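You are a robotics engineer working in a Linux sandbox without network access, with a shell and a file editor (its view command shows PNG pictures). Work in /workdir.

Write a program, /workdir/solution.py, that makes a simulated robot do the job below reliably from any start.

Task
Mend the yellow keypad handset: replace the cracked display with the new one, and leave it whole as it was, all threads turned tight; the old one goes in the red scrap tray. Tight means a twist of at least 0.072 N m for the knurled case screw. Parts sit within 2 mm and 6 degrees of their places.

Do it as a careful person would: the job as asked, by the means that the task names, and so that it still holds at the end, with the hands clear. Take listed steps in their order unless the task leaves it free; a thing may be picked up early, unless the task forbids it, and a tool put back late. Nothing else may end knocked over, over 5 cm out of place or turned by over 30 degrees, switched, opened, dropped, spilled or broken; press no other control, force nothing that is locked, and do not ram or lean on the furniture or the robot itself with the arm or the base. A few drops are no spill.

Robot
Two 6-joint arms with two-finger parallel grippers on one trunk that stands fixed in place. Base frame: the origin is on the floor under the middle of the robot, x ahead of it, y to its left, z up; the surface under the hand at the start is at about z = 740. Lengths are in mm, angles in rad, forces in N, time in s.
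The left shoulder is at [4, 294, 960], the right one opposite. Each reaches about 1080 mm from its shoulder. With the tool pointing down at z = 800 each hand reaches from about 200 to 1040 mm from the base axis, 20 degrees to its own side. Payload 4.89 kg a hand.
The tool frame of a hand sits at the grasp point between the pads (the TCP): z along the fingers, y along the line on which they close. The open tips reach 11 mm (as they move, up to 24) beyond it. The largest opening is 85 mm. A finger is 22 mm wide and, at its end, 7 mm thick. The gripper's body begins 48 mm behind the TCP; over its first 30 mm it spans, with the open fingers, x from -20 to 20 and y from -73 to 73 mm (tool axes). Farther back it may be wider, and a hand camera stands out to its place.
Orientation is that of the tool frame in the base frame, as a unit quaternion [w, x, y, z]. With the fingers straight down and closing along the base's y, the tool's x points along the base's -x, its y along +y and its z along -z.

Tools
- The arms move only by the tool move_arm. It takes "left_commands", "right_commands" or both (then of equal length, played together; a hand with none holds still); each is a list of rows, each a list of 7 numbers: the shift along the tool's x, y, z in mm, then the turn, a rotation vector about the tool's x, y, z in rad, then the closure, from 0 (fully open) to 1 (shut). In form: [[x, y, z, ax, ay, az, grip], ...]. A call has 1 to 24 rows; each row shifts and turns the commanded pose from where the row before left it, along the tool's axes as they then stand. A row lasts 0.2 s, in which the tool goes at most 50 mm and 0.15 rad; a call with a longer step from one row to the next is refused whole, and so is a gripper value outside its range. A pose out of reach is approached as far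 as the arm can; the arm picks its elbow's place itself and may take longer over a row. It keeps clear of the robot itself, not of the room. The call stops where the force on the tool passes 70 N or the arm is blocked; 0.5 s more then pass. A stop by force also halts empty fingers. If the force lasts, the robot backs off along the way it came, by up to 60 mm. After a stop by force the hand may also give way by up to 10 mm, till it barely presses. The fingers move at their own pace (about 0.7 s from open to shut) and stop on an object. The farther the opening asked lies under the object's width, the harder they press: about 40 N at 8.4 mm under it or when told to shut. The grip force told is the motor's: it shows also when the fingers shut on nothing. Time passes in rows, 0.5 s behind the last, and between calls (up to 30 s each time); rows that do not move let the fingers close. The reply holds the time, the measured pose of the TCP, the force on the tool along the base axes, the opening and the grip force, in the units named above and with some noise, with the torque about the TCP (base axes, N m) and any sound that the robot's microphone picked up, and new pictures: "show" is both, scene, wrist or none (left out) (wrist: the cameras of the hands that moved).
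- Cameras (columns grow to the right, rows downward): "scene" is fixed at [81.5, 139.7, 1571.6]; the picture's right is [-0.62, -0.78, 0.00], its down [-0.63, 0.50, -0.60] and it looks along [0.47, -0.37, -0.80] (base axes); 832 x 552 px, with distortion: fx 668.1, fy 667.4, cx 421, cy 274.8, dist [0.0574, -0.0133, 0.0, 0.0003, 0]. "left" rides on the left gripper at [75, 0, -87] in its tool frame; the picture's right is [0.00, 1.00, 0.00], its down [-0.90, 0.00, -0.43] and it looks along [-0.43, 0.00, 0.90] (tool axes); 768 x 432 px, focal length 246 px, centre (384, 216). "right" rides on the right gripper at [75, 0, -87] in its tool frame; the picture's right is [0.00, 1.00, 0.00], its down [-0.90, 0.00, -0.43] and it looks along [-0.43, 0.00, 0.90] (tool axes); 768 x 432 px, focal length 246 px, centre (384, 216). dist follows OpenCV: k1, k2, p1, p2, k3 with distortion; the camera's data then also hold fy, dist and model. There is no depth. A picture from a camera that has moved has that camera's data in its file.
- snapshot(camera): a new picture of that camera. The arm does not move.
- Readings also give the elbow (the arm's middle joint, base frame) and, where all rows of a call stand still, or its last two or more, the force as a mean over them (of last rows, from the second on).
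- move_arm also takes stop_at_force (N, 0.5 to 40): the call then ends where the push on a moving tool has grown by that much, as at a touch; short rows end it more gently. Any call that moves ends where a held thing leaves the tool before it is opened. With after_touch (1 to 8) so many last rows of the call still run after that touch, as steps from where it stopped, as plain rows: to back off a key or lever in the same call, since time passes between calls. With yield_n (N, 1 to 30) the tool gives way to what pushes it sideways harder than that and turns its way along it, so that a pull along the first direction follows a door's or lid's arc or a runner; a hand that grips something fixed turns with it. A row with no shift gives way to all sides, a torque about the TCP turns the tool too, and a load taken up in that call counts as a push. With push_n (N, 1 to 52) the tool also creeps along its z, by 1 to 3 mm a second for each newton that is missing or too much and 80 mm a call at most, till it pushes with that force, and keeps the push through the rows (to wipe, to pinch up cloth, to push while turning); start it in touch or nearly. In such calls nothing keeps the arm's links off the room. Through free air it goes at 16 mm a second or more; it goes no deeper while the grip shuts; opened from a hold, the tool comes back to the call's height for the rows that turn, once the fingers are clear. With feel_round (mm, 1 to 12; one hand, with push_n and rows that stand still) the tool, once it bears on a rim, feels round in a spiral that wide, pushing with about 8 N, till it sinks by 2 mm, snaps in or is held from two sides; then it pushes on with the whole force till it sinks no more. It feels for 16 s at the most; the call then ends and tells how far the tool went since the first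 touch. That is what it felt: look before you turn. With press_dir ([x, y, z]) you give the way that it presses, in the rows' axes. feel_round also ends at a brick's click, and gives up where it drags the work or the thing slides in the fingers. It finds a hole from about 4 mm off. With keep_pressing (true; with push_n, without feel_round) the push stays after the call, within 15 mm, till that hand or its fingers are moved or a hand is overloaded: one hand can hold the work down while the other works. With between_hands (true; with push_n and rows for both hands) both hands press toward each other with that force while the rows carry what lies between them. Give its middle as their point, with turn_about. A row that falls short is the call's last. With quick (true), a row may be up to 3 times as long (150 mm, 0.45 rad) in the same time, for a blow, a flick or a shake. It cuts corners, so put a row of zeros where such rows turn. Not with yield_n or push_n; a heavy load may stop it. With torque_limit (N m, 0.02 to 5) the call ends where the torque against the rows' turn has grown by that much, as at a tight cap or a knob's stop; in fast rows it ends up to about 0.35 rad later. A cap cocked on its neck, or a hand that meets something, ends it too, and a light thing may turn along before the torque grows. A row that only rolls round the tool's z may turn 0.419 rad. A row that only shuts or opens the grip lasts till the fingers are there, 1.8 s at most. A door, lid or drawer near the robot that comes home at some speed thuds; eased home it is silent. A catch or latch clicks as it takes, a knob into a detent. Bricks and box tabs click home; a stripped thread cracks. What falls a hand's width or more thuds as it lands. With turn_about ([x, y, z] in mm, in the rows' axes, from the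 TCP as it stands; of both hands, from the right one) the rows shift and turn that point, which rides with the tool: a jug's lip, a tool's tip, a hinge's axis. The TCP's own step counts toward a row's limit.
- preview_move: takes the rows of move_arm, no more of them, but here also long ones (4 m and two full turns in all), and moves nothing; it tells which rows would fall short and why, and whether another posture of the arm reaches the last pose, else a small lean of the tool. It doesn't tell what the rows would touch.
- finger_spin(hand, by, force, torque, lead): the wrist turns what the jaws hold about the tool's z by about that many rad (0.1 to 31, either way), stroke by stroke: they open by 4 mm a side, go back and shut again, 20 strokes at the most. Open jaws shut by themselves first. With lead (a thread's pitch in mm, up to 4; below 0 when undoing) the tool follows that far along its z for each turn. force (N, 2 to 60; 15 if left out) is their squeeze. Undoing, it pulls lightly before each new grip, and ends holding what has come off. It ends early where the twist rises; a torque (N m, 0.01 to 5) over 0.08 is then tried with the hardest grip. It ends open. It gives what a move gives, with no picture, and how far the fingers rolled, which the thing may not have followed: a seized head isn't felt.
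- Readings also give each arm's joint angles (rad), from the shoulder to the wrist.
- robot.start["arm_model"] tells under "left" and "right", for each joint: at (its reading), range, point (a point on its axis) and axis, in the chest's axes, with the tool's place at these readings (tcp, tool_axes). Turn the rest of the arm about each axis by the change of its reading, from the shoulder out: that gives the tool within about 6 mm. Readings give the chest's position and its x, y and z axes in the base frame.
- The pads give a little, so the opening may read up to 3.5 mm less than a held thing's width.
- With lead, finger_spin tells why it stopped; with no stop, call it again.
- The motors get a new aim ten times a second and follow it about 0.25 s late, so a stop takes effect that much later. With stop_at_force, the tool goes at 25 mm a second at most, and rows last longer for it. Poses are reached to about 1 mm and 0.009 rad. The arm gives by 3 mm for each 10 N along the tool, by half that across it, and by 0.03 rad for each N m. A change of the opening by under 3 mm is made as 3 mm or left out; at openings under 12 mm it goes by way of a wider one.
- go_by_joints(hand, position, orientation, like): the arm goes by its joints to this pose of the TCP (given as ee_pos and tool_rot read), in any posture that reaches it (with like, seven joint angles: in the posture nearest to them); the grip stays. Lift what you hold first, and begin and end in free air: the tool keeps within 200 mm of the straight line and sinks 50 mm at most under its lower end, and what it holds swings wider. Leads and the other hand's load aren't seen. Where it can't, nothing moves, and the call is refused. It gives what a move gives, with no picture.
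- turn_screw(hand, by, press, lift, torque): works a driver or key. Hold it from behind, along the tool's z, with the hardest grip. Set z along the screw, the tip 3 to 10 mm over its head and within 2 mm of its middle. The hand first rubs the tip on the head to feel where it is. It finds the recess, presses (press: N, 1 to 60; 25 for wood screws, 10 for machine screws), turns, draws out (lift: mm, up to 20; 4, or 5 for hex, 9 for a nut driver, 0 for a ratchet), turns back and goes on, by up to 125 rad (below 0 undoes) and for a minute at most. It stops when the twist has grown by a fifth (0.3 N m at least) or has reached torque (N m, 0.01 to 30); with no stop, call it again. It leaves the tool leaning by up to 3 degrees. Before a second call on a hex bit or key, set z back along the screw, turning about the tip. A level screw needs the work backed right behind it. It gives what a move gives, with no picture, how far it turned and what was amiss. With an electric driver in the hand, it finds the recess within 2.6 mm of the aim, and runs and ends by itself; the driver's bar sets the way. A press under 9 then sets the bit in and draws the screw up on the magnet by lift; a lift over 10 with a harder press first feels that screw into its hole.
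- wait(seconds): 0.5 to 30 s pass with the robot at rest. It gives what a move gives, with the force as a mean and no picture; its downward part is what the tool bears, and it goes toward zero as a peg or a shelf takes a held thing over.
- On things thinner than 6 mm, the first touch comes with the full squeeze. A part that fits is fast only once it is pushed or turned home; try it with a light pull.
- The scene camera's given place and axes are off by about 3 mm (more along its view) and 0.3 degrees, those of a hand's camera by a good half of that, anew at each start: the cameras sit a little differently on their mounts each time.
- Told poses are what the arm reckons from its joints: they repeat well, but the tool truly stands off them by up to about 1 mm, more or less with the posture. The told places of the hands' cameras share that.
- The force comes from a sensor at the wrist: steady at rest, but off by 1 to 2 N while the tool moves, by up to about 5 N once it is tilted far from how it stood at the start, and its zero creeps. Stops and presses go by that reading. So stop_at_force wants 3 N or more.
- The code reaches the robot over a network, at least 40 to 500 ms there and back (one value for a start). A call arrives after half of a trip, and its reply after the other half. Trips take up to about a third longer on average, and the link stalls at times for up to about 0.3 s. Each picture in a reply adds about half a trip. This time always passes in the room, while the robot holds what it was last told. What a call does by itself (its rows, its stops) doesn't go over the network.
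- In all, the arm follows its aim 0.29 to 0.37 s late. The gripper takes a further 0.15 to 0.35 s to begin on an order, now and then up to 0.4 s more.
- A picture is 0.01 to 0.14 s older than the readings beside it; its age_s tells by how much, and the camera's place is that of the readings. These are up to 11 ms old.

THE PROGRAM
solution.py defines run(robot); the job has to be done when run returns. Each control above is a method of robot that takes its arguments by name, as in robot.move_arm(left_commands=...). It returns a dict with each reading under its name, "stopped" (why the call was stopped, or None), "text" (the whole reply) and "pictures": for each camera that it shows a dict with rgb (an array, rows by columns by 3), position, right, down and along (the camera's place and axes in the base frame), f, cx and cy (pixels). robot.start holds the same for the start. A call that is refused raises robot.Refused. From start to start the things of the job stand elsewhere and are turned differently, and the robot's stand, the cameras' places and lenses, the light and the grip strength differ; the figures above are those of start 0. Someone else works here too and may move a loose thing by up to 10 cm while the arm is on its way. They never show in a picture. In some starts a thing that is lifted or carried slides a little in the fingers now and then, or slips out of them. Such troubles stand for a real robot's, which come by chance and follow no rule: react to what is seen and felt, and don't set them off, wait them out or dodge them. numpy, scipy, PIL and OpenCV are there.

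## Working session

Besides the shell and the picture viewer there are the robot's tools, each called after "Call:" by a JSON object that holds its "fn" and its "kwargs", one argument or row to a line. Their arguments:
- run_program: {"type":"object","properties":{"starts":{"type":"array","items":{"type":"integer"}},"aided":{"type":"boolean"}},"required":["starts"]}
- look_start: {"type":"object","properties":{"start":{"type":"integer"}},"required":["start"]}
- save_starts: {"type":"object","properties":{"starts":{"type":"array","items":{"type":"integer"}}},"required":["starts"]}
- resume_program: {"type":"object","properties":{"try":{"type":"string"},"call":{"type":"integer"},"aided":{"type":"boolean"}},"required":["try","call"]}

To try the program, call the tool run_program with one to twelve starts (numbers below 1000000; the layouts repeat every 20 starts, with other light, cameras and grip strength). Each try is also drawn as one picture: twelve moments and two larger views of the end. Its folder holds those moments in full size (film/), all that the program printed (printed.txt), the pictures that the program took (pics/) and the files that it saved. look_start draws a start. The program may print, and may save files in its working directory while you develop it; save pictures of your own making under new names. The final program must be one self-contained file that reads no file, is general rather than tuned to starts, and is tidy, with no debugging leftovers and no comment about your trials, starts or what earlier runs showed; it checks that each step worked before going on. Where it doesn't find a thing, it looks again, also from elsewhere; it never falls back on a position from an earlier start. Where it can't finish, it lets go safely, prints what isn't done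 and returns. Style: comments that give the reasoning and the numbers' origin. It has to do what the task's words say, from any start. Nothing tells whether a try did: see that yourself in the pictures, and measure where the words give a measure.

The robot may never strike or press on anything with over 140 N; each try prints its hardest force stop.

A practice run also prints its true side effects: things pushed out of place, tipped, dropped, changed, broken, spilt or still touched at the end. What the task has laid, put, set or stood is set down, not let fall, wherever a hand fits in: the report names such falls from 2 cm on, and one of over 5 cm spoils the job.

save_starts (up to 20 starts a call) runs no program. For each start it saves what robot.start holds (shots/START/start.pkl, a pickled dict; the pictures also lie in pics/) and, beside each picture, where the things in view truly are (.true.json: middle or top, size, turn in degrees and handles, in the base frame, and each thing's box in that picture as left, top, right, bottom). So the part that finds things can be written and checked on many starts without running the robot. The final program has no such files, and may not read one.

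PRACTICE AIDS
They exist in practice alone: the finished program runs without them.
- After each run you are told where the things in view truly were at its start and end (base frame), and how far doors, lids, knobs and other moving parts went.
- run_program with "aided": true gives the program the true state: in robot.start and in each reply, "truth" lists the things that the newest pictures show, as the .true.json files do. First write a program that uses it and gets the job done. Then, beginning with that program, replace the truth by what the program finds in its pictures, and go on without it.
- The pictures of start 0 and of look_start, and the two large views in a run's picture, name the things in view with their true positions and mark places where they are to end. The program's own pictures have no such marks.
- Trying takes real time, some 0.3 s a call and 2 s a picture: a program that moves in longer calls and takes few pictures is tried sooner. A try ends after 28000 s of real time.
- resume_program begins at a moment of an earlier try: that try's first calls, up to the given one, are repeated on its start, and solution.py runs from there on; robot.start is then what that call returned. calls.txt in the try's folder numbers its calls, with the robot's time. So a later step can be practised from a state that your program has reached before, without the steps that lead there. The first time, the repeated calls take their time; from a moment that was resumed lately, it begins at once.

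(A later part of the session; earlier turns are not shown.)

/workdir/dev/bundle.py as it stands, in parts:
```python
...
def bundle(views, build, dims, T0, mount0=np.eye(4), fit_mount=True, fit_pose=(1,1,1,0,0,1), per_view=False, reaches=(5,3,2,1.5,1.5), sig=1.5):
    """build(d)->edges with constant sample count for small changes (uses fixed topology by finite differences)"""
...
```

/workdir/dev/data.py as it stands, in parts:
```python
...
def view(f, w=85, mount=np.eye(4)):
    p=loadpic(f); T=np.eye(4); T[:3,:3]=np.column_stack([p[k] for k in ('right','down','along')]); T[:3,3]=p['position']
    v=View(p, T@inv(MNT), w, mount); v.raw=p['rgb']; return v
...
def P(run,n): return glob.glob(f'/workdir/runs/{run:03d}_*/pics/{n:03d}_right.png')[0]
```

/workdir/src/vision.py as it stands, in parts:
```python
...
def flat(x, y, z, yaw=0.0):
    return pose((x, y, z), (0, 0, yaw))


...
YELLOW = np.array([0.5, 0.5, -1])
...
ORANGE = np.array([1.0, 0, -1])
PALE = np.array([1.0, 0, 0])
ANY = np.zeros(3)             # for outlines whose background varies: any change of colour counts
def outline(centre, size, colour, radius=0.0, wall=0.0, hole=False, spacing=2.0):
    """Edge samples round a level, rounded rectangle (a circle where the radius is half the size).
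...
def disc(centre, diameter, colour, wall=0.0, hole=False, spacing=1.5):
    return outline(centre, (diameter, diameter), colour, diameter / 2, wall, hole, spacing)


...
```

View /tmp/m.png

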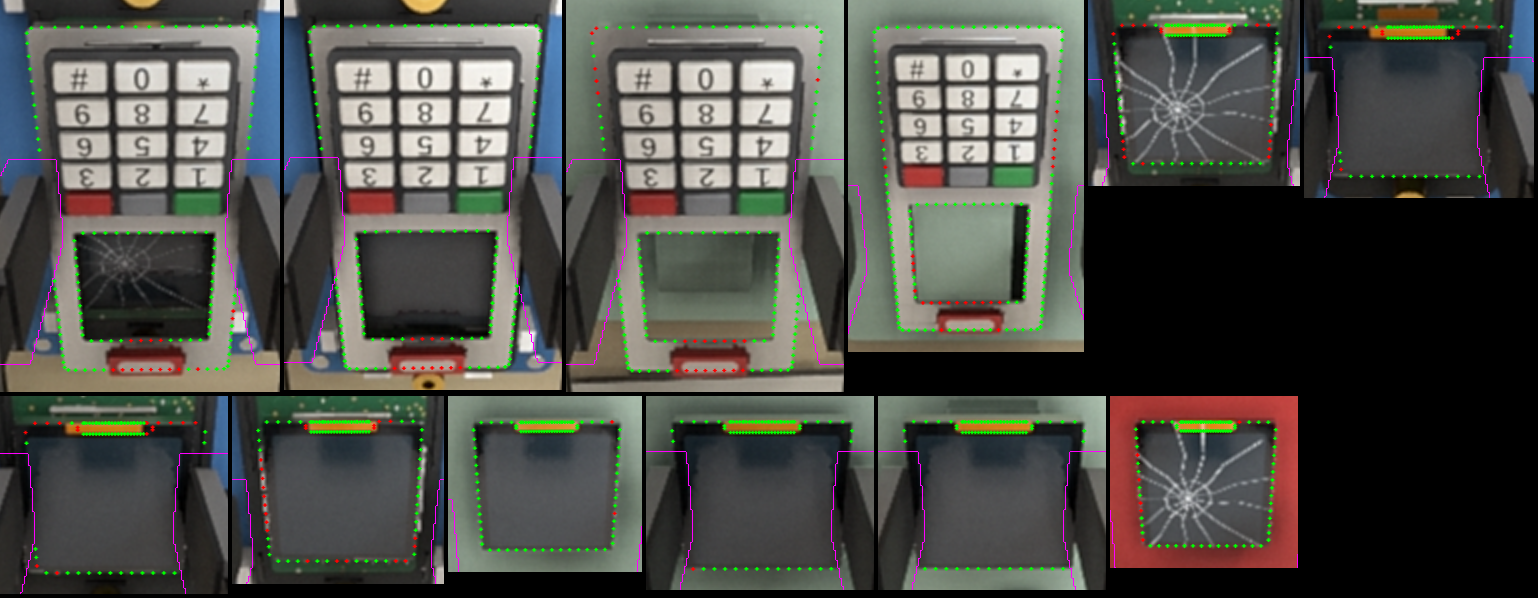

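```bash
cd /workdir; cat > /tmp/t2.py <<'E'
import sys; sys.path.insert(0,'/workdir/dev')
from bundle import *
import data
G=float(sys.argv[1])
def vw(f,w,M=np.eye(4)):
    v=view(f,w,M); lin=(v.raw.astype(np.float32)/255)**G
    v.rgb=cv2.GaussianBlur(lin,(0,0),0.6)/np.percentile(lin[v.free>0].mean(1),75); return v
def build(d):
    return np.vstack([outline((0,0,11.5),(d['L'],d['W']),YELLOW,d['r'],11.5),outline((d['du'],0,11.5),(d['dl'],d['dw']),YELLOW,0,0,True),outline((d['ku'],0,11.5),(d['kl'],d['kw']),YELLOW,0,0,True),
      outline((0,0,d['cz']),(d['cl'],d['cw']),-ORANGE,d['cr'],0,spacing=3)]+[disc((a*d['pu'],b*d['pv'],d['pz']),d['pd'],PALE) for a in (-1,1) for b in (-1,1)])
dims=dict(L=136.1,W=58.1,r=7.6,du=21,dl=39.5,dw=37.5,ku=-28,kl=40.1,kw=38.9,cz=-14,cl=172.1,cw=94.1,cr=6.6,pu=79,pv=40,pz=-12.6,pd=6.3)
vs=[vw(P(9,n),w) for n,w in ((4,85),(6,85),(9,85),(13,85),(19,22))]
M,TT,e=bundle(vs,build,dims,flat(734.4,-260.5,762.4),reaches=(5,3,2,1.5,1.5),sig=3)
v=vw(P(9,98),60,M)
r=v.raw[140:160].astype(float).mean(0)[325:345]; 
if G==1: print(np.round(r.mean(1)))
def b(d): return np.vstack([outline((0,0,5),(d['L'],d['W']),ANY,2.1,0),outline((d['wu'],0,5),(d['wl'],d['ww']),ANY,0,0,True)])
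for ns,T in ((((98,60),(164,60)),flat(734.6,-260.5,762.4)),(((112,60),(149,60)),flat(773.8,-132.7,752.4,-.065))):
    bundle([vw(P(9,n),w,M) for n,w in ns],b,dict(L=106.1,W=50.1,wu=21,wl=39.4,ww=37.4),[T]*2,M,False,fit_pose=(1,1,0,0,0,1),per_view=True,reaches=(3,2,1.5,1.5))
def b(d): return np.vstack([outline((0,0,4),(d['L'],d['W']),ANY,0,0),outline((d['tu'],0,4),(d['tl'],d['tw']),ORANGE,0,0,spacing=1)])
bundle([vw(P(9,n),w,M) for n,w in ((129,54),(133,44))],b,dict(L=46.1,W=44.1,tu=-21.5,tl=2.9,tw=18.3),[flat(599.7,-132.5,752.4,-.07)]*2,M,False,fit_pose=(1,1,0,0,0,1),per_view=True,reaches=(3,2,1.5,1.5))
E
for g in 1 1.6 2.2; do echo G=$g; python /tmp/t2.py $g | grep -v "pose"; done
```

```text
G=1
med |miss| 0.119 n 2351 mount [ 0.576  0.769  0.417  0.001  0.003 -0.002]
   {'L': 135.92, 'W': 58.17, 'r': 7.48, 'du': 21.02, 'dl': 39.39, 'dw': 37.43, 'ku': -28.04, 'kl': 39.94, 'kw': 38.78, 'cz': -14.07, 'cl': 172.23, 'cw': 94.26, 'cr': 6.6, 'pu': 78.98, 'pv': 40.0, 'pz': -12.68, 'pd': 6.24}
[ 58.  54.  48.  43.  40.  48.  82. 112. 117. 116. 116. 116. 116. 116. 111. 106. 102. 101. 102. 102.]
med |miss| 0.109 n 454 mount [ 0.576  0.769  0.417  0.001  0.003 -0.002]
   {'L': 107.19, 'W': 50.67, 'wu': 20.84, 'wl': 39.44, 'ww': 37.5}
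med |miss| 0.164 n 454 mount [ 0.576  0.769  0.417  0.001  0.003 -0.002]
   {'L': 106.74, 'W': 50.22, 'wu': 20.13, 'wl': 38.22, 'ww': 37.69}
med |miss| 0.118 n 218 mount [ 0.576  0.769  0.417  0.001  0.003 -0.002]
   {'L': 45.39, 'W': 43.43, 'tu': -21.51, 'tl': 2.8, 'tw': 18.52}
G=1.6
med |miss| 0.113 n 2354 mount [ 0.584  0.758  0.267  0.001  0.002 -0.001]
   {'L': 136.16, 'W': 58.19, 'r': 7.43, 'du': 21.06, 'dl': 39.7, 'dw': 37.7, 'ku': -28.09, 'kl': 40.36, 'kw': 39.16, 'cz': -13.94, 'cl': 172.13, 'cw': 94.08, 'cr': 6.4, 'pu': 79.07, 'pv': 40.05, 'pz': -12.81, 'pd': 6.11}
med |miss| 0.111 n 457 mount [ 0.584  0.758  0.267  0.001  0.002 -0.001]
   {'L': 107.12, 'W': 50.56, 'wu': 20.91, 'wl': 39.58, 'ww': 37.63}
med |miss| 0.146 n 437 mount [ 0.584  0.758  0.267  0.001  0.002 -0.001]
   {'L': 106.78, 'W': 50.23, 'wu': 21.21, 'wl': 40.35, 'ww': 37.87}
med |miss| 0.117 n 218 mount [ 0.584  0.758  0.267  0.001  0.002 -0.001]
   {'L': 45.52, 'W': 43.58, 'tu': -21.62, 'tl': 2.64, 'tw': 18.15}
G=2.2
med |miss| 0.138 n 2358 mount [ 0.605  0.783  0.246  0.001  0.002 -0.002]
   {'L': 136.08, 'W': 58.07, 'r': 7.21, 'du': 21.0, 'dl': 39.8, 'dw': 37.78, 'ku': -28.07, 'kl': 40.49, 'kw': 39.3, 'cz': -13.92, 'cl': 171.89, 'cw': 93.86, 'cr': 6.27, 'pu': 79.08, 'pv': 40.05, 'pz': -12.94, 'pd': 5.97}
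med |miss| 0.109 n 459 mount [ 0.605  0.783  0.246  0.001  0.002 -0.002]
   {'L': 106.87, 'W': 50.44, 'wu': 21.02, 'wl': 39.69, 'ww': 37.73}
med |miss| 0.121 n 438 mount [ 0.605  0.783  0.246  0.001  0.002 -0.002]
   {'L': 106.72, 'W': 50.21, 'wu': 21.23, 'wl': 40.37, 'ww': 37.98}
med |miss| 0.107 n 218 mount [ 0.605  0.783  0.246  0.001  0.002 -0.002]
   {'L': 45.63, 'W': 43.69, 'tu': -21.61, 'tl': 2.58, 'tw': 18.0}
```

```bash
cd /workdir; ls -la . src dev runs; cat src/vision.py
```

```text
.:
total 48
drwxr-xr-x  8 agent agent  4096 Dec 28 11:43 .
drwxr-xr-x 22 root  root   4096 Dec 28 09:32 ..
drwxr-xr-x  2 agent agent  4096 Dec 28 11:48 dev
drwxr-xr-x  2 agent agent  4096 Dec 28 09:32 pics
drwxr-xr-x 11 agent agent  4096 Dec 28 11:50 runs
drwxr-xr-x 22 agent agent  4096 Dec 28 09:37 shots
-rw-r--r--  1 agent agent 16102 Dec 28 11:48 solution.py
drwxr-xr-x  2 agent agent  4096 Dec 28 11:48 src
drwxr-xr-x  3 agent agent  4096 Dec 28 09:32 start0

dev:
total 84
drwxr-xr-x 2 agent agent 4096 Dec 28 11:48 .
drwxr-xr-x 8 agent agent 4096 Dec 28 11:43 ..
-rw-r--r-- 1 agent agent 4501 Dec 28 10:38 base.py
-rw-r--r-- 1 agent agent 2125 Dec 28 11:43 bundle.py
-rw-r--r-- 1 agent agent 2743 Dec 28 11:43 data.py
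-rw-r--r-- 1 agent agent  937 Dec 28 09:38 e1.py
-rw-r--r-- 1 agent agent  611 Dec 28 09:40 e2.py
-rw-r--r-- 1 agent agent  789 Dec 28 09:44 e3.py
-rw-r--r-- 1 agent agent  422 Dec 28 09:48 e4.py
-rw-r--r-- 1 agent agent 1209 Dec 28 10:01 e5.py
-rw-r--r-- 1 agent agent 2208 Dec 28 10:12 e6.py
-rw-r--r-- 1 agent agent 1869 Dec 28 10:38 e7.py
-rw-r--r-- 1 agent agent 6438 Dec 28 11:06 e8.py
-rw-r--r-- 1 agent agent  303 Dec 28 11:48 mk.py
-rw-r--r-- 1 agent agent 1040 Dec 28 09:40 mont.py
-rw-r--r-- 1 agent agent  256 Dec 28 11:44 mount0.npy
-rw-r--r-- 1 agent agent  256 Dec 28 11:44 mount9.npy
-rw-r--r-- 1 agent agent 1912 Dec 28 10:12 vis.py
-rw-r--r-- 1 agent agent 1064 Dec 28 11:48 x1.py

runs:
total 44
drwxr-xr-x 11 agent agent 4096 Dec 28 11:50 .
drwxr-xr-x  8 agent agent 4096 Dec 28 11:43 ..
drwxr-xr-x  4 agent agent 4096 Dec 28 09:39 002_start0
drwxr-xr-x  4 agent agent 4096 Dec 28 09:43 003_start0
drwxr-xr-x  4 agent agent 4096 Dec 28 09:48 004_start0
drwxr-xr-x  4 agent agent 4096 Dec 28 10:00 005_start0
drwxr-xr-x  4 agent agent 4096 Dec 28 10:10 006_start0
drwxr-xr-x  4 agent agent 4096 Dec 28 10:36 007_start0
drwxr-xr-x  4 agent agent 4096 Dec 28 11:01 008_start0
drwxr-xr-x  4 agent agent 4096 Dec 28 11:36 009_start1
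drwxr-xr-x  4 agent agent 4096 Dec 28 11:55 010_start2

src:
total 32
drwxr-xr-x 2 agent agent  4096 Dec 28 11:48 .
drwxr-xr-x 8 agent agent  4096 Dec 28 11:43 ..
-rw-r--r-- 1 agent agent  3549 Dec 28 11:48 hand.py
-rw-r--r-- 1 agent agent  3043 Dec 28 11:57 models.py
-rw-r--r-- 1 agent agent 13068 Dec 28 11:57 vision.py
import cv2
import numpy as np
from scipy.spatial.transform import Rotation


# --------------------------------------------------------------------------- poses

def pose(xyz=(0, 0, 0), turn=(0, 0, 0)):
    """4 x 4 pose from a place and a rotation vector."""
    T = np.eye(4)
    T[:3, :3] = Rotation.from_rotvec(turn).as_matrix()
    T[:3, 3] = xyz
    return T


def flat(x, y, z, yaw=0.0):
    return pose((x, y, z), (0, 0, yaw))


def inv(T):
    return np.linalg.inv(T)


def apply(T, points):
    return np.asarray(points, float) @ T[:3, :3].T + T[:3, 3]


def twist(T):
    """Shift and rotation vector of a pose, as six numbers."""
    return np.r_[T[:3, 3], Rotation.from_matrix(T[:3, :3]).as_rotvec()]


def yaw_of(T):
    return float(np.arctan2(T[1, 0], T[0, 0]))


def tilt_of(T):
    return float(np.arccos(np.clip(T[2, 2], -1, 1)))


def levelled(T):
    return flat(*T[:3, 3], yaw_of(T))


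def wrap(angle):
    return (angle + np.pi) % (2 * np.pi) - np.pi


def finger_reach(opening):
    """How far the fingertips stand beyond the TCP: they ride on links 57 mm long."""
    return np.sqrt(57.15 ** 2 - (opening / 2 - 4.9) ** 2) - 32.8


# --------------------------------------------------------------------------- edge models

# Colour differences (weights of R, G, B) that rise across an edge from outside to inside.
LIGHT = np.array([1, 1, 1]) / 3
YELLOW = np.array([0.5, 0.5, -1])
GREEN = np.array([-1.0, 1, 0])
RED = np.array([1, -0.5, -0.5])
ORANGE = np.array([1.0, 0, -1])
PALE = np.array([1.0, 0, 0])
ANY = np.zeros(3)             # for outlines whose background varies: any change of colour counts


def outline(centre, size, colour, radius=0.0, wall=0.0, hole=False, spacing=2.0):
    """Edge samples round a level, rounded rectangle (a circle where the radius is half the size).

    A row holds the point, the outward normal in the plane, the colour weights and the height of the
    side wall below the point. Where that wall faces the camera, its foot is the edge that shows.
    """
    a, b = size[0] / 2 - radius, size[1] / 2 - radius
    samples = []
    for k, (far, half) in enumerate(((a, b), (b, a), (a, b), (b, a))):
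        out = np.array([np.cos(k * np.pi / 2), np.sin(k * np.pi / 2)])
        along = np.array([-out[1], out[0]])
        usable = half - (0 if radius else min(1.0, half / 2))   # blur rounds sharp corners off
        count = int(np.ceil(2 * usable / spacing))
        for s in (np.arange(count) + 0.5) / max(count, 1) * 2 - 1:
            samples.append(((far + radius) * out + s * usable * along, out))
        count = int(np.ceil(radius * np.pi / 2 / spacing))
        for t in (np.arange(count) + 0.5) / max(count, 1) * np.pi / 2:
            normal = np.cos(t) * out + np.sin(t) * along
            samples.append((far * out + half * along + radius * normal, normal))
    sign = -1 if hole else 1
    return np.array([[centre[0] + p[0], centre[1] + p[1], centre[2], *(sign * n), *colour, wall]
                     for p, n in samples])


def disc(centre, diameter, colour, wall=0.0, hole=False, spacing=1.5):
    return outline(centre, (diameter, diameter), colour, diameter / 2, wall, hole, spacing)


def shifted(edges, xyz):
    edges = edges.copy()
    edges[:, :3] += xyz
    return edges


def edge_points(edges, T, eye):
    """The samples as seen from the eye: points in the part's frame, and normals in the base frame."""
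    points = edges[:, :3].copy()
    normals = np.c_[edges[:, 3:5], np.zeros(len(edges))] @ T[:3, :3].T
    facing = np.sum((eye - apply(T, points)) * normals, 1) > 0
    points[facing, 2] -= edges[facing, 8]
    return points, normals


# --------------------------------------------------------------------------- pictures

class View:
    """A picture of the hand camera, with the camera's pose and the part of it that the gripper hides."""

    def __init__(self, picture, tool, opening, mount):
        self.told = np.eye(4)
        axes = np.column_stack([picture[k] for k in ('right', 'down', 'along')])
        self.told[:3, :3] = Rotation.from_matrix(axes).as_matrix()
        self.told[:3, 3] = picture['position']
        self.camera = self.told @ mount
        self.tool = tool
        self.focal = np.array([picture['f'], picture.get('fy', picture['f'])])
        self.centre = np.array([picture['cx'], picture['cy']]) - 0.5
        rgb = picture['rgb'].astype(np.float32)
        self.free = self._free_of_gripper(rgb.shape[:2], opening)
        # Contrast thresholds are given for a picture whose bright quarter begins at 1.
        self.rgb = cv2.GaussianBlur(rgb, (0, 0), 0.6) / np.percentile(rgb[self.free > 0].mean(1), 75)

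    def project(self, points, camera=None):
        local = apply(inv(self.camera if camera is None else camera), points)
        return self.centre + self.focal * local[..., :2] / np.maximum(local[..., 2:], 1.0)

    def sample(self, image, pixels):
        pixels = pixels.astype(np.float32)
        return cv2.remap(image, pixels[..., 0], pixels[..., 1], cv2.INTER_LINEAR, borderValue=0)

    def _free_of_gripper(self, shape, opening):
        free = np.full(shape, 1, np.uint8)
        tip, inner = finger_reach(opening), opening / 2
        for side in (-1, 1):
            pad = [(x, y, z) for x in (-11, 11) for y in (inner, inner + 7.5) for z in (tip, tip - 38)]
            links = [(x, y, z) for x in (-14, 14) for y, z in
                     ((inner + 5, tip - 45), (inner + 26, tip - 43))]
            links += [(x, y, -62) for x in (-20, 20) for y in (16, 66)]
            for box in (pad, links):
                pixels = self.project(apply(self.tool, np.array(box) * (1, side, 1)))
                cv2.fillConvexPoly(free, cv2.convexHull(np.round(pixels).astype(np.int32)), 0)
        palm = [(x, y, z) for x in (-20, 20) for y in (-30, 30) for z in (-57, -70)]
        pixels = self.project(apply(self.tool, palm))
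        cv2.fillConvexPoly(free, cv2.convexHull(np.round(pixels).astype(np.int32)), 0)
        # The margin covers the error of the camera's told mount.
        return cv2.erode(free, np.ones((9, 9), np.uint8), borderValue=0).astype(np.float32)

    def find_edges(self, edges, T, reach):
        """Looks across each sample for its edge, up to reach pixels either way.

        Returns the samples in sight: their points, the edge's normal and place in the picture, and
        whether one was found.
        """
        points, normals = edge_points(edges, T, self.camera[:3, 3])
        world = apply(T, points)
        at = self.project(world)
        tangent = self.project(world + 0.1 * np.cross(T[:3, 2], normals)) - at
        tangent /= np.linalg.norm(tangent, axis=1, keepdims=True) + 1e-9
        across = np.c_[tangent[:, 1], -tangent[:, 0]]
        across *= np.sign(np.sum(across * (self.project(world + 0.1 * normals) - at), 1))[:, None]
        seen = self.sample(self.free, at[None])[0] > 0.99
        offsets = np.arange(-reach - 1.5, reach + 1.51, 0.5)
        line = at[:, None] + offsets[None, :, None] * across[:, None]
        rgb = sum(self.sample(self.rgb, line + s * tangent[:, None]) for s in (-1, 0, 1)) / 3
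        change, colours = rgb[:, :-4] - rgb[:, 4:], edges[:, 5:8]
        step = np.where(colours.any(1)[:, None], np.einsum('nkc,nc->nk', change, colours),
                        np.sqrt(np.mean(change ** 2, 2)))
        left, mid, right = step[:, :-2], step[:, 1:-1], step[:, 2:]
        offsets = offsets[3:-3]
        # Of the peaks, a near one is preferred unless a far one is much stronger.
        worth = np.where((mid >= left) & (mid > right) & (mid > 0.035),
                         np.sqrt(np.abs(mid)) / (1 + (offsets / reach) ** 2), 0)
        rows, best = np.arange(len(at)), worth.argmax(1)
        left, mid, right = left[rows, best], mid[rows, best], right[rows, best]
        found = worth[rows, best] > 0
        fine = np.where(found, 0.25 * (right - left) / np.maximum(2 * mid - left - right, 1e-6), 0)
        place = at + (offsets[best] + fine)[:, None] * across
        return points[seen], across[seen], place[seen], found[seen]

    def fit(self, edges, T, spread, reaches=(4, 2.5, 1.5, 1.5)):
        """Refines a part's pose by its edges. Spread: how far each of the six numbers may be off.

        Returns the pose and the share of the samples in sight that lie on an edge.
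        """
        start, change = T, np.zeros(6)
        for reach in reaches:
            points, across, place, found = self.find_edges(edges, T, reach)
            if found.sum() < 6:
                return T, 0.0

            def misses(c):
                at = self.project(apply(start @ pose(c[:3], c[3:]), points[found]))
                return np.sum((at - place[found]) * across[found], 1)

            change = robust_solve(misses, change, spread, reach)
            T = start @ pose(change[:3], change[3:])
        return T, np.sum(np.abs(misses(change)) < 0.7) / max(len(points), 0.3 * len(edges))

    def search(self, edges, centre, reach, yaws, cell):
        """The level pose within reach of the centre (and at its height) that suits the edges best."""
        cells = int(np.ceil(reach / cell))
        margin = int(np.ceil(np.hypot(edges[:, 0], edges[:, 1]).max() / cell)) + 1
        axis = np.arange(-cells - margin, cells + margin + 1) * cell
        grid = np.stack([*np.meshgrid(axis, axis, indexing='ij'), np.zeros((len(axis),) * 2)], -1) + centre
        blur = max(0.5, 0.5 * cell * self.focal[0] / np.linalg.norm(self.camera[:3, 3] - centre))
        smooth = cv2.GaussianBlur(self.rgb, (0, 0), blur)
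        maps = {}

        def slopes(height, colour):
            """Unit gradients of a top view at that height, as complex numbers; faint ones count for less."""
            if (height, colour) not in maps:
                pixels = self.project(grid + (0, 0, height))
                gx, gy = np.gradient(cv2.GaussianBlur(self.sample(smooth, pixels), (0, 0), 0.8), axis=(0, 1))
                slope = gx + 1j * gy
                # Squaring doubles the angle, which drops an edge's sign.
                slope = slope @ np.float32(colour) if any(colour) else np.mean(slope ** 2, 2)
                faint = 0.02 if any(colour) else 0.02 ** 2
                maps[height, colour] = slope * (self.sample(self.free, pixels) > 0.99) / (np.abs(slope) + faint)
            return maps[height, colour]

        best, size = (-np.inf, None), 2 * cells + 1
        for yaw in yaws:
            T = flat(*centre, yaw)
            points, normals = edge_points(edges, T, self.camera[:3, 3])
            corners = np.round((apply(T, points) - centre)[:, :2] / cell).astype(int) + margin
            score = np.zeros((size, size), np.float32)
            for (i, j), point, normal, edge in zip(corners, points, normals, edges):
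                inward = complex(-normal[0], normal[1]) ** (1 if edge[5:8].any() else 2)
                score += (inward * slopes(point[2], tuple(edge[5:8]))[i:i + size, j:j + size]).real
            i, j = np.unravel_index(score.argmax(), score.shape)
            if score[i, j] > best[0]:
                best = score[i, j], flat(*(centre + np.array([i - cells, j - cells, 0]) * cell), yaw)
        return best[1], best[0] / len(edges)


def robust_solve(misses, start, spread, reach):
    """Least squares on misses in pixels, with outliers faded out and each unknown held near zero."""
    x, spread = np.array(start, float), np.array(spread, float)
    for scale in np.geomspace(max(reach, 0.5), max(reach / 4, 0.4), 4):
        now = misses(x)
        slope = np.column_stack([(misses(x + 1e-3 * d) - now) / 1e-3 for d in np.diag(spread)])
        # Neighbouring samples err alike, so each counts as good to a pixel only.
        weight = 1 / (1 + (now / scale) ** 2) ** 2
        normal = slope.T @ (weight[:, None] * slope) + np.eye(len(x))
        x -= spread * np.linalg.solve(normal, slope.T @ (weight * now) + x / spread)
    return x


def calibrate(views, edges, T, height_spread):
    """The error of the camera's mount and the pose of a level thing, from views of it from all round.

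    The thing stays put while the camera's error turns with the hand, which tells the two apart.
    """
    start, mount, x = T, np.eye(4), np.zeros(12)
    spread = [1.5, 1.5, 2.5, 0.004, 0.004, 0.004, 3, 3, height_spread, 0.002, 0.002, 0.03]
    for reach in (7, 5, 3, 1.5, 1.5):
        for view in views:
            view.camera = view.told @ mount
        sightings = [view.find_edges(edges, T, reach) for view in views]

        def misses(c):
            thing, fix = start @ pose(c[6:9], c[9:]), pose(c[:3], c[3:6])
            return np.concatenate([np.sum((view.project(apply(thing, points), view.told @ fix) - place)
                                          * across, 1)[found]
                                   for view, (points, across, place, found) in zip(views, sightings)])

        x = robust_solve(misses, x, spread, reach)
        mount, T = pose(x[:3], x[3:6]), start @ pose(x[6:9], x[9:])
    return mount, T, np.sum(np.abs(misses(x)) < 0.7) / sum(len(s[0]) for s in sightings)
```

```bash
cd /workdir; cat src/models.py; cat src/hand.py; cat dev/mk.py; cat dev/data.py; cat dev/x1.py
```

```text
from vision import *

# --------------------------------------------------------------------------- the things of the job
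# Sizes are in mm, measured in close-up pictures. A part's frame has its origin in the middle of its
# underside, and x runs from the keypad's end of the handset to the earpiece's end. The handset's own
# frame lies in the top face of its black body, where display, retainer and cover all rest.

BENCH = 740.0                 # from the robot's description; everything is then measured against it
BODY_TOP = 22.0               # above the bench
COVER_TOP = 11.5
SCREW_X = (-61.0, 61.0)

CRADLE_EDGES = np.vstack([outline((0, 0, -14), (172, 94), -ORANGE, 6.6, spacing=4)]
                         + [disc((x, y, -12.6), 6.3, PALE, spacing=2) for x in (-79, 79) for y in (-40, 40)])
COVER_EDGES = np.vstack([outline((0, 0, COVER_TOP), (135.9, 58.1), YELLOW, 7.5, wall=COVER_TOP, spacing=3),
                         outline((21, 0, COVER_TOP), (39.3, 37.3), YELLOW, hole=True, spacing=3),
                         outline((-28, 0, COVER_TOP), (39.9, 38.7), YELLOW, hole=True, spacing=3)])
BOSS_EDGES = np.vstack([disc((x, 0, 9.9), size, colour, hole=hole, spacing=1.2) for x in SCREW_X
                        for size, colour, hole in ((10.3, YELLOW, False), (3.9, LIGHT, True))])
SHELL_EDGES = np.vstack([outline((0, 0, 0), (136, 58), ORANGE, 7.5, wall=10, spacing=4), BOSS_EDGES])
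BODY_EDGES = np.vstack([SHELL_EDGES, outline((0, 0, 0), (102.3, 46.3), GREEN, 2, spacing=3)])
RETAINER_EDGES = np.vstack([outline((0, 0, 5), (106.2, 50.3), ANY, 2, spacing=3),
                            outline((21, 0, 5), (39.3, 37.3), ANY, hole=True, spacing=3)])
KEYPAD_EDGES = np.vstack([outline((x, y, 7.2), (6.4, 11.1), LIGHT, spacing=4)
                          for x in (-16, -8, 0, 8) for y in (-12.9, 0, 12.9)]
                         + [outline((16, y, 7.2), (6.4, 11.1), colour, spacing=2)
                            for y, colour in ((-12.9, RED), (12.9, GREEN))])
EARPIECE_EDGES = np.vstack([outline((0, 0, 4), (8.2, 22), RED, 1, wall=4, spacing=1.5),
                            outline((0, 0, 4), (4, 16.2), RED, hole=True, spacing=1.5)])
TAB_EDGES = outline((-21.5, 0, 4), (2.9, 18.3), ORANGE, spacing=0.8)
DISPLAY_EDGES = np.vstack([outline((0, 0, 4), (46, 44), ANY, spacing=3), TAB_EDGES])
SCREW_EDGES = disc((0, 0, 7), 14, ANY, wall=7, spacing=0.7)
BLOCK_EDGES = np.vstack([outline((0, 0, 12), (34.3, 76.2), -YELLOW, 3.5, spacing=3)]
                        + [disc((0, y, 12), 4.5, LIGHT, hole=True, spacing=1) for y in (-20, 20)])
TRAY_EDGES = outline((0, 0, 22), (106, 126), RED, 10, wall=22, spacing=5)
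BOARD_EDGES = np.vstack([outline((0, 0, 5), (290.5, 200.5), GREEN, 9, spacing=8),
                         outline((54.5, 49.5, 19), (111.5, 30.2), LIGHT, spacing=5),
                         outline((74, -49.5, 12), (96.3, 32.5), LIGHT, spacing=5),
                         outline((-100, 49.5, 12), (28, 28), LIGHT, spacing=5),
                         outline((-30, -50, 12), (8, 18), LIGHT, spacing=5)])
from vision import *

# --------------------------------------------------------------------------- the arm

FLIP = np.diag([-1.0, 1, -1, 1])
WRIST_LIMIT = 2.95            # the last joint's range is 3.05 either way


class Hand:
    """One arm. Its poses are upright: flat(x, y, z, 0) has the fingers down and the camera toward the robot.

    Moves are first queued as rows and then sent together by go(), as every call costs time.
    """

    def __init__(self, robot, side):
        self.robot, self.side = robot, side
        self.mount = np.eye(4)
        self.rows = []
        self._read(robot.start)
        self.aim = self.at.copy()
        self.closure = float(np.clip(1 - self.opening / 85, 0, 1))

    def _read(self, reply):
        def told(name):
            return reply[f'{self.side}_{name}']
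        w, x, y, z = told('tool_rot')
        self.at = pose(told('ee_pos'), Rotation.from_quat([x, y, z, w]).as_rotvec()) @ FLIP
        self.opening = told('width')
        self.force = np.array(reply.get(f'{self.side}_mean force', told('force')))
        self.torque = told('ft_torque')[2]
        self.wrist = told('joint angles')[6]

    def _row(self, shift=(0, 0, 0), turn=(0, 0, 0)):
        """Queues one row in the upright axes, rounded as the arm will round it."""
        shift, turn = np.round(shift, 1), np.round(turn, 3)
        self.aim = self.aim @ pose(shift, turn)
        self.wrist -= turn[2]
        self.rows.append([*map(float, FLIP[:3, :3] @ shift), *map(float, FLIP[:3, :3] @ turn), self.closure])

    def rest(self, rows=1):
        for _ in range(rows):
            self._row()
        return self

    def jaws(self, opening):
        self.closure = float(np.clip(1 - opening / 85, 0, 1))
        return self.rest()

    def roll(self, angle):
        """Rolls about the fingers' axis; above 0 is clockwise from above, the way a screw goes in."""
        count = int(np.ceil(abs(angle) / 0.417))
        for step in np.diff(np.round(np.linspace(0, angle, count + 1), 3)):
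            self._row(turn=(0, 0, -step))
        return self

    def to(self, goal, step=35.0):
        """Goes straight to the goal, after rolling the way round that the wrist allows."""
        roll = -wrap(yaw_of(goal) - yaw_of(self.aim))
        if abs(self.wrist + roll) > WRIST_LIMIT + 0.05:
            roll -= np.sign(roll) * 2 * np.pi
        if abs(roll) > 0.3:
            self.roll(roll)
        start = self.aim
        change = twist(inv(start) @ goal)
        count = int(max(1, np.ceil(np.linalg.norm(change[:3]) / step), np.ceil(np.linalg.norm(change[3:]) / 0.12)))
        for share in np.arange(1, count + 1) / count:
            row = twist(inv(self.aim) @ start @ pose(share * change[:3], share * change[3:]))
            self._row(row[:3], row[3:])
        return self

    def by(self, dz, step=35.0):
        return self.to(pose((0, 0, dz)) @ self.aim, step)

    def go(self, **options):
        """Sends the queued rows. Returns why the arm stopped early, or None."""
        rows, self.rows = self.rows, []
        for first in range(0, len(rows), 24):
            reply = self.robot.move_arm(**{f'{self.side}_commands': rows[first:first + 24]}, show='none', **options)
            self._read(reply)
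            if reply['stopped']:
                self.aim = self.at.copy()
                return reply['stopped']
        return None

    def look(self):
        picture = self.robot.snapshot(camera=self.side)['pictures'][self.side]
        return View(picture, self.at @ FLIP, self.opening, self.mount)
import sys,re
"""build solution.py from src modules (+ optional dev tails)"""
parts=[]
for f in sys.argv[1:]:
    s=open(f).read()
    s=re.sub(r'^from (vision|models|hand|job) import \*\n','',s,flags=re.M)
    parts.append(s.strip('\n')+'\n')
open('/workdir/solution.py','w').write('\n\n'.join(parts))
import sys, json, glob, re, numpy as np, cv2
from PIL import Image
sys.path.insert(0,'/workdir/src')
from vision import *
MNT=np.eye(4); MNT[:3,:3]=Rotation.from_matrix(np.array([[0,1,0],[-0.903,0,-0.43],[-0.43,0,0.903]]).T).as_matrix(); MNT[:3,3]=[75.3,0,-88.1]
def loadpic(f):
    p=json.load(open(f.replace('.png','.json'))); p['rgb']=np.array(Image.open(f).convert('RGB')); return p
def view(f, w=85, mount=np.eye(4)):
    p=loadpic(f); T=np.eye(4); T[:3,:3]=np.column_stack([p[k] for k in ('right','down','along')]); T[:3,3]=p['position']
    v=View(p, T@inv(MNT), w, mount); v.raw=p['rgb']; return v
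def draw(v, items, s=3, reach=1.5, mask=True, pad=25, full=False):
    im=cv2.resize(v.raw,None,fx=s,fy=s,interpolation=cv2.INTER_CUBIC)
    if mask:
        cs,_=cv2.findContours(cv2.resize(v.free.astype(np.uint8),None,fx=s,fy=s,interpolation=0),cv2.RETR_LIST,cv2.CHAIN_APPROX_NONE); cv2.drawContours(im,cs,-1,(255,0,255),1)
    A=[]
    for e,T in items:
        pts,ac,pl,fo=v.find_edges(e,T,reach)
        if not len(pts): continue
        at=v.project(apply(T,pts)); A.append(at); m=np.sum((at-pl)*ac,1)
        for a,f,mm in zip(at,fo,m):
            cv2.circle(im,tuple(np.round(((a+0.5)*s-0.5)*16).astype(int)),20,(0,255,0) if f and abs(mm)<0.7 else (255,0,0),-1,cv2.LINE_AA,4)
    if A and not full:
        A=np.vstack(A); lo=np.maximum(A.min(0)-pad,0).astype(int)*s; hi=(A.max(0)+pad).astype(int)*s
        im=im[lo[1]:hi[1],lo[0]:hi[0]]
    return im
def ortho(v,T,z,half=(80,40),res=0.125,grid=10):
    u=np.arange(half[0],-half[0]-1e-6,-res); w=np.arange(half[1],-half[1]-1e-6,-res)
    U,V=np.meshgrid(u,w,indexing='ij'); px=v.project(apply(T,np.stack([U,V,np.full_like(U,z)],-1))).astype(np.float32)
    im=cv2.remap(v.raw,px[...,0],px[...,1],cv2.INTER_CUBIC); ov=im.copy()
    for a in np.arange(-(half[0]//grid)*grid,half[0]+1,grid):
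        r=int(round((half[0]-a)/res)); cv2.line(ov,(0,r),(im.shape[1],r),(255,0,255),1); cv2.putText(im,str(int(a)),(2,r-2),0,0.4,(0,255,255),1)
    for a in np.arange(-(half[1]//grid)*grid,half[1]+1,grid):
        r=int(round((half[1]-a)/res)); cv2.line(ov,(r,0),(r,im.shape[0]),(255,0,255),1); cv2.putText(im,str(int(a)),(r+2,12),0,0.4,(0,255,255),1)
    return cv2.addWeighted(im,0.7,ov,0.3,0)
def save(ims,f='/tmp/m.png',cols=None):
    cols=cols or len(ims); rows=[]
    for i in range(0,len(ims),cols):
        r=ims[i:i+cols]; h=max(x.shape[0] for x in r)
        rows.append(np.concatenate([np.pad(x,((0,h-x.shape[0]+4),(0,4),(0,0))) for x in r],1))
    w=max(r.shape[1] for r in rows)
    Image.fromarray(np.concatenate([np.pad(r,((0,0),(0,w-r.shape[1]),(0,0))) for r in rows],0)).save(f)
def P(run,n): return glob.glob(f'/workdir/runs/{run:03d}_*/pics/{n:03d}_right.png')[0]
def run(robot):
    np.set_printoptions(suppress=True,precision=2,linewidth=200)
    h=Hand(robot,'right'); L=Hand(robot,'left'); L.to(flat(450,300,1060)).go()
    rng=np.random.default_rng(0)
    h.to(flat(600,-260,880)).rest(2).go()
    def rep(tag):
        e=twist(inv(h.aim)@h.at); print(tag,e[:3],e[3:]*1000)
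    rep('start')
    h.rest(3).go(); rep('still')
    for mode in ('one 3','one 8','1.2 steps','force'):
        for i in range(6):
            g=flat(600+rng.normal()*.3,-260+rng.normal()*.3,880,rng.normal()*.004)
            if mode=='one 3': h.to(pose((0,0,3))@g).by(-3).rest().go()
            if mode=='one 8': h.to(pose((0,0,8))@g).by(-8).rest().go()
            if mode=='1.2 steps': h.to(pose((0,0,4.8))@g).by(-4.8,1.25).rest().go()
            if mode=='force': h.to(pose((0,0,6))@g).go(); h.by(-6,3.1).go(stop_at_force=4)
            rep(mode)
    for i in range(8):
        h.to(flat(600+rng.normal()*60,-260+rng.normal()*60,880)).rest().go(); rep('far')
        h.rest(2).go(); rep('  still')
        h.by(-5).rest().go(); rep('  down')
```

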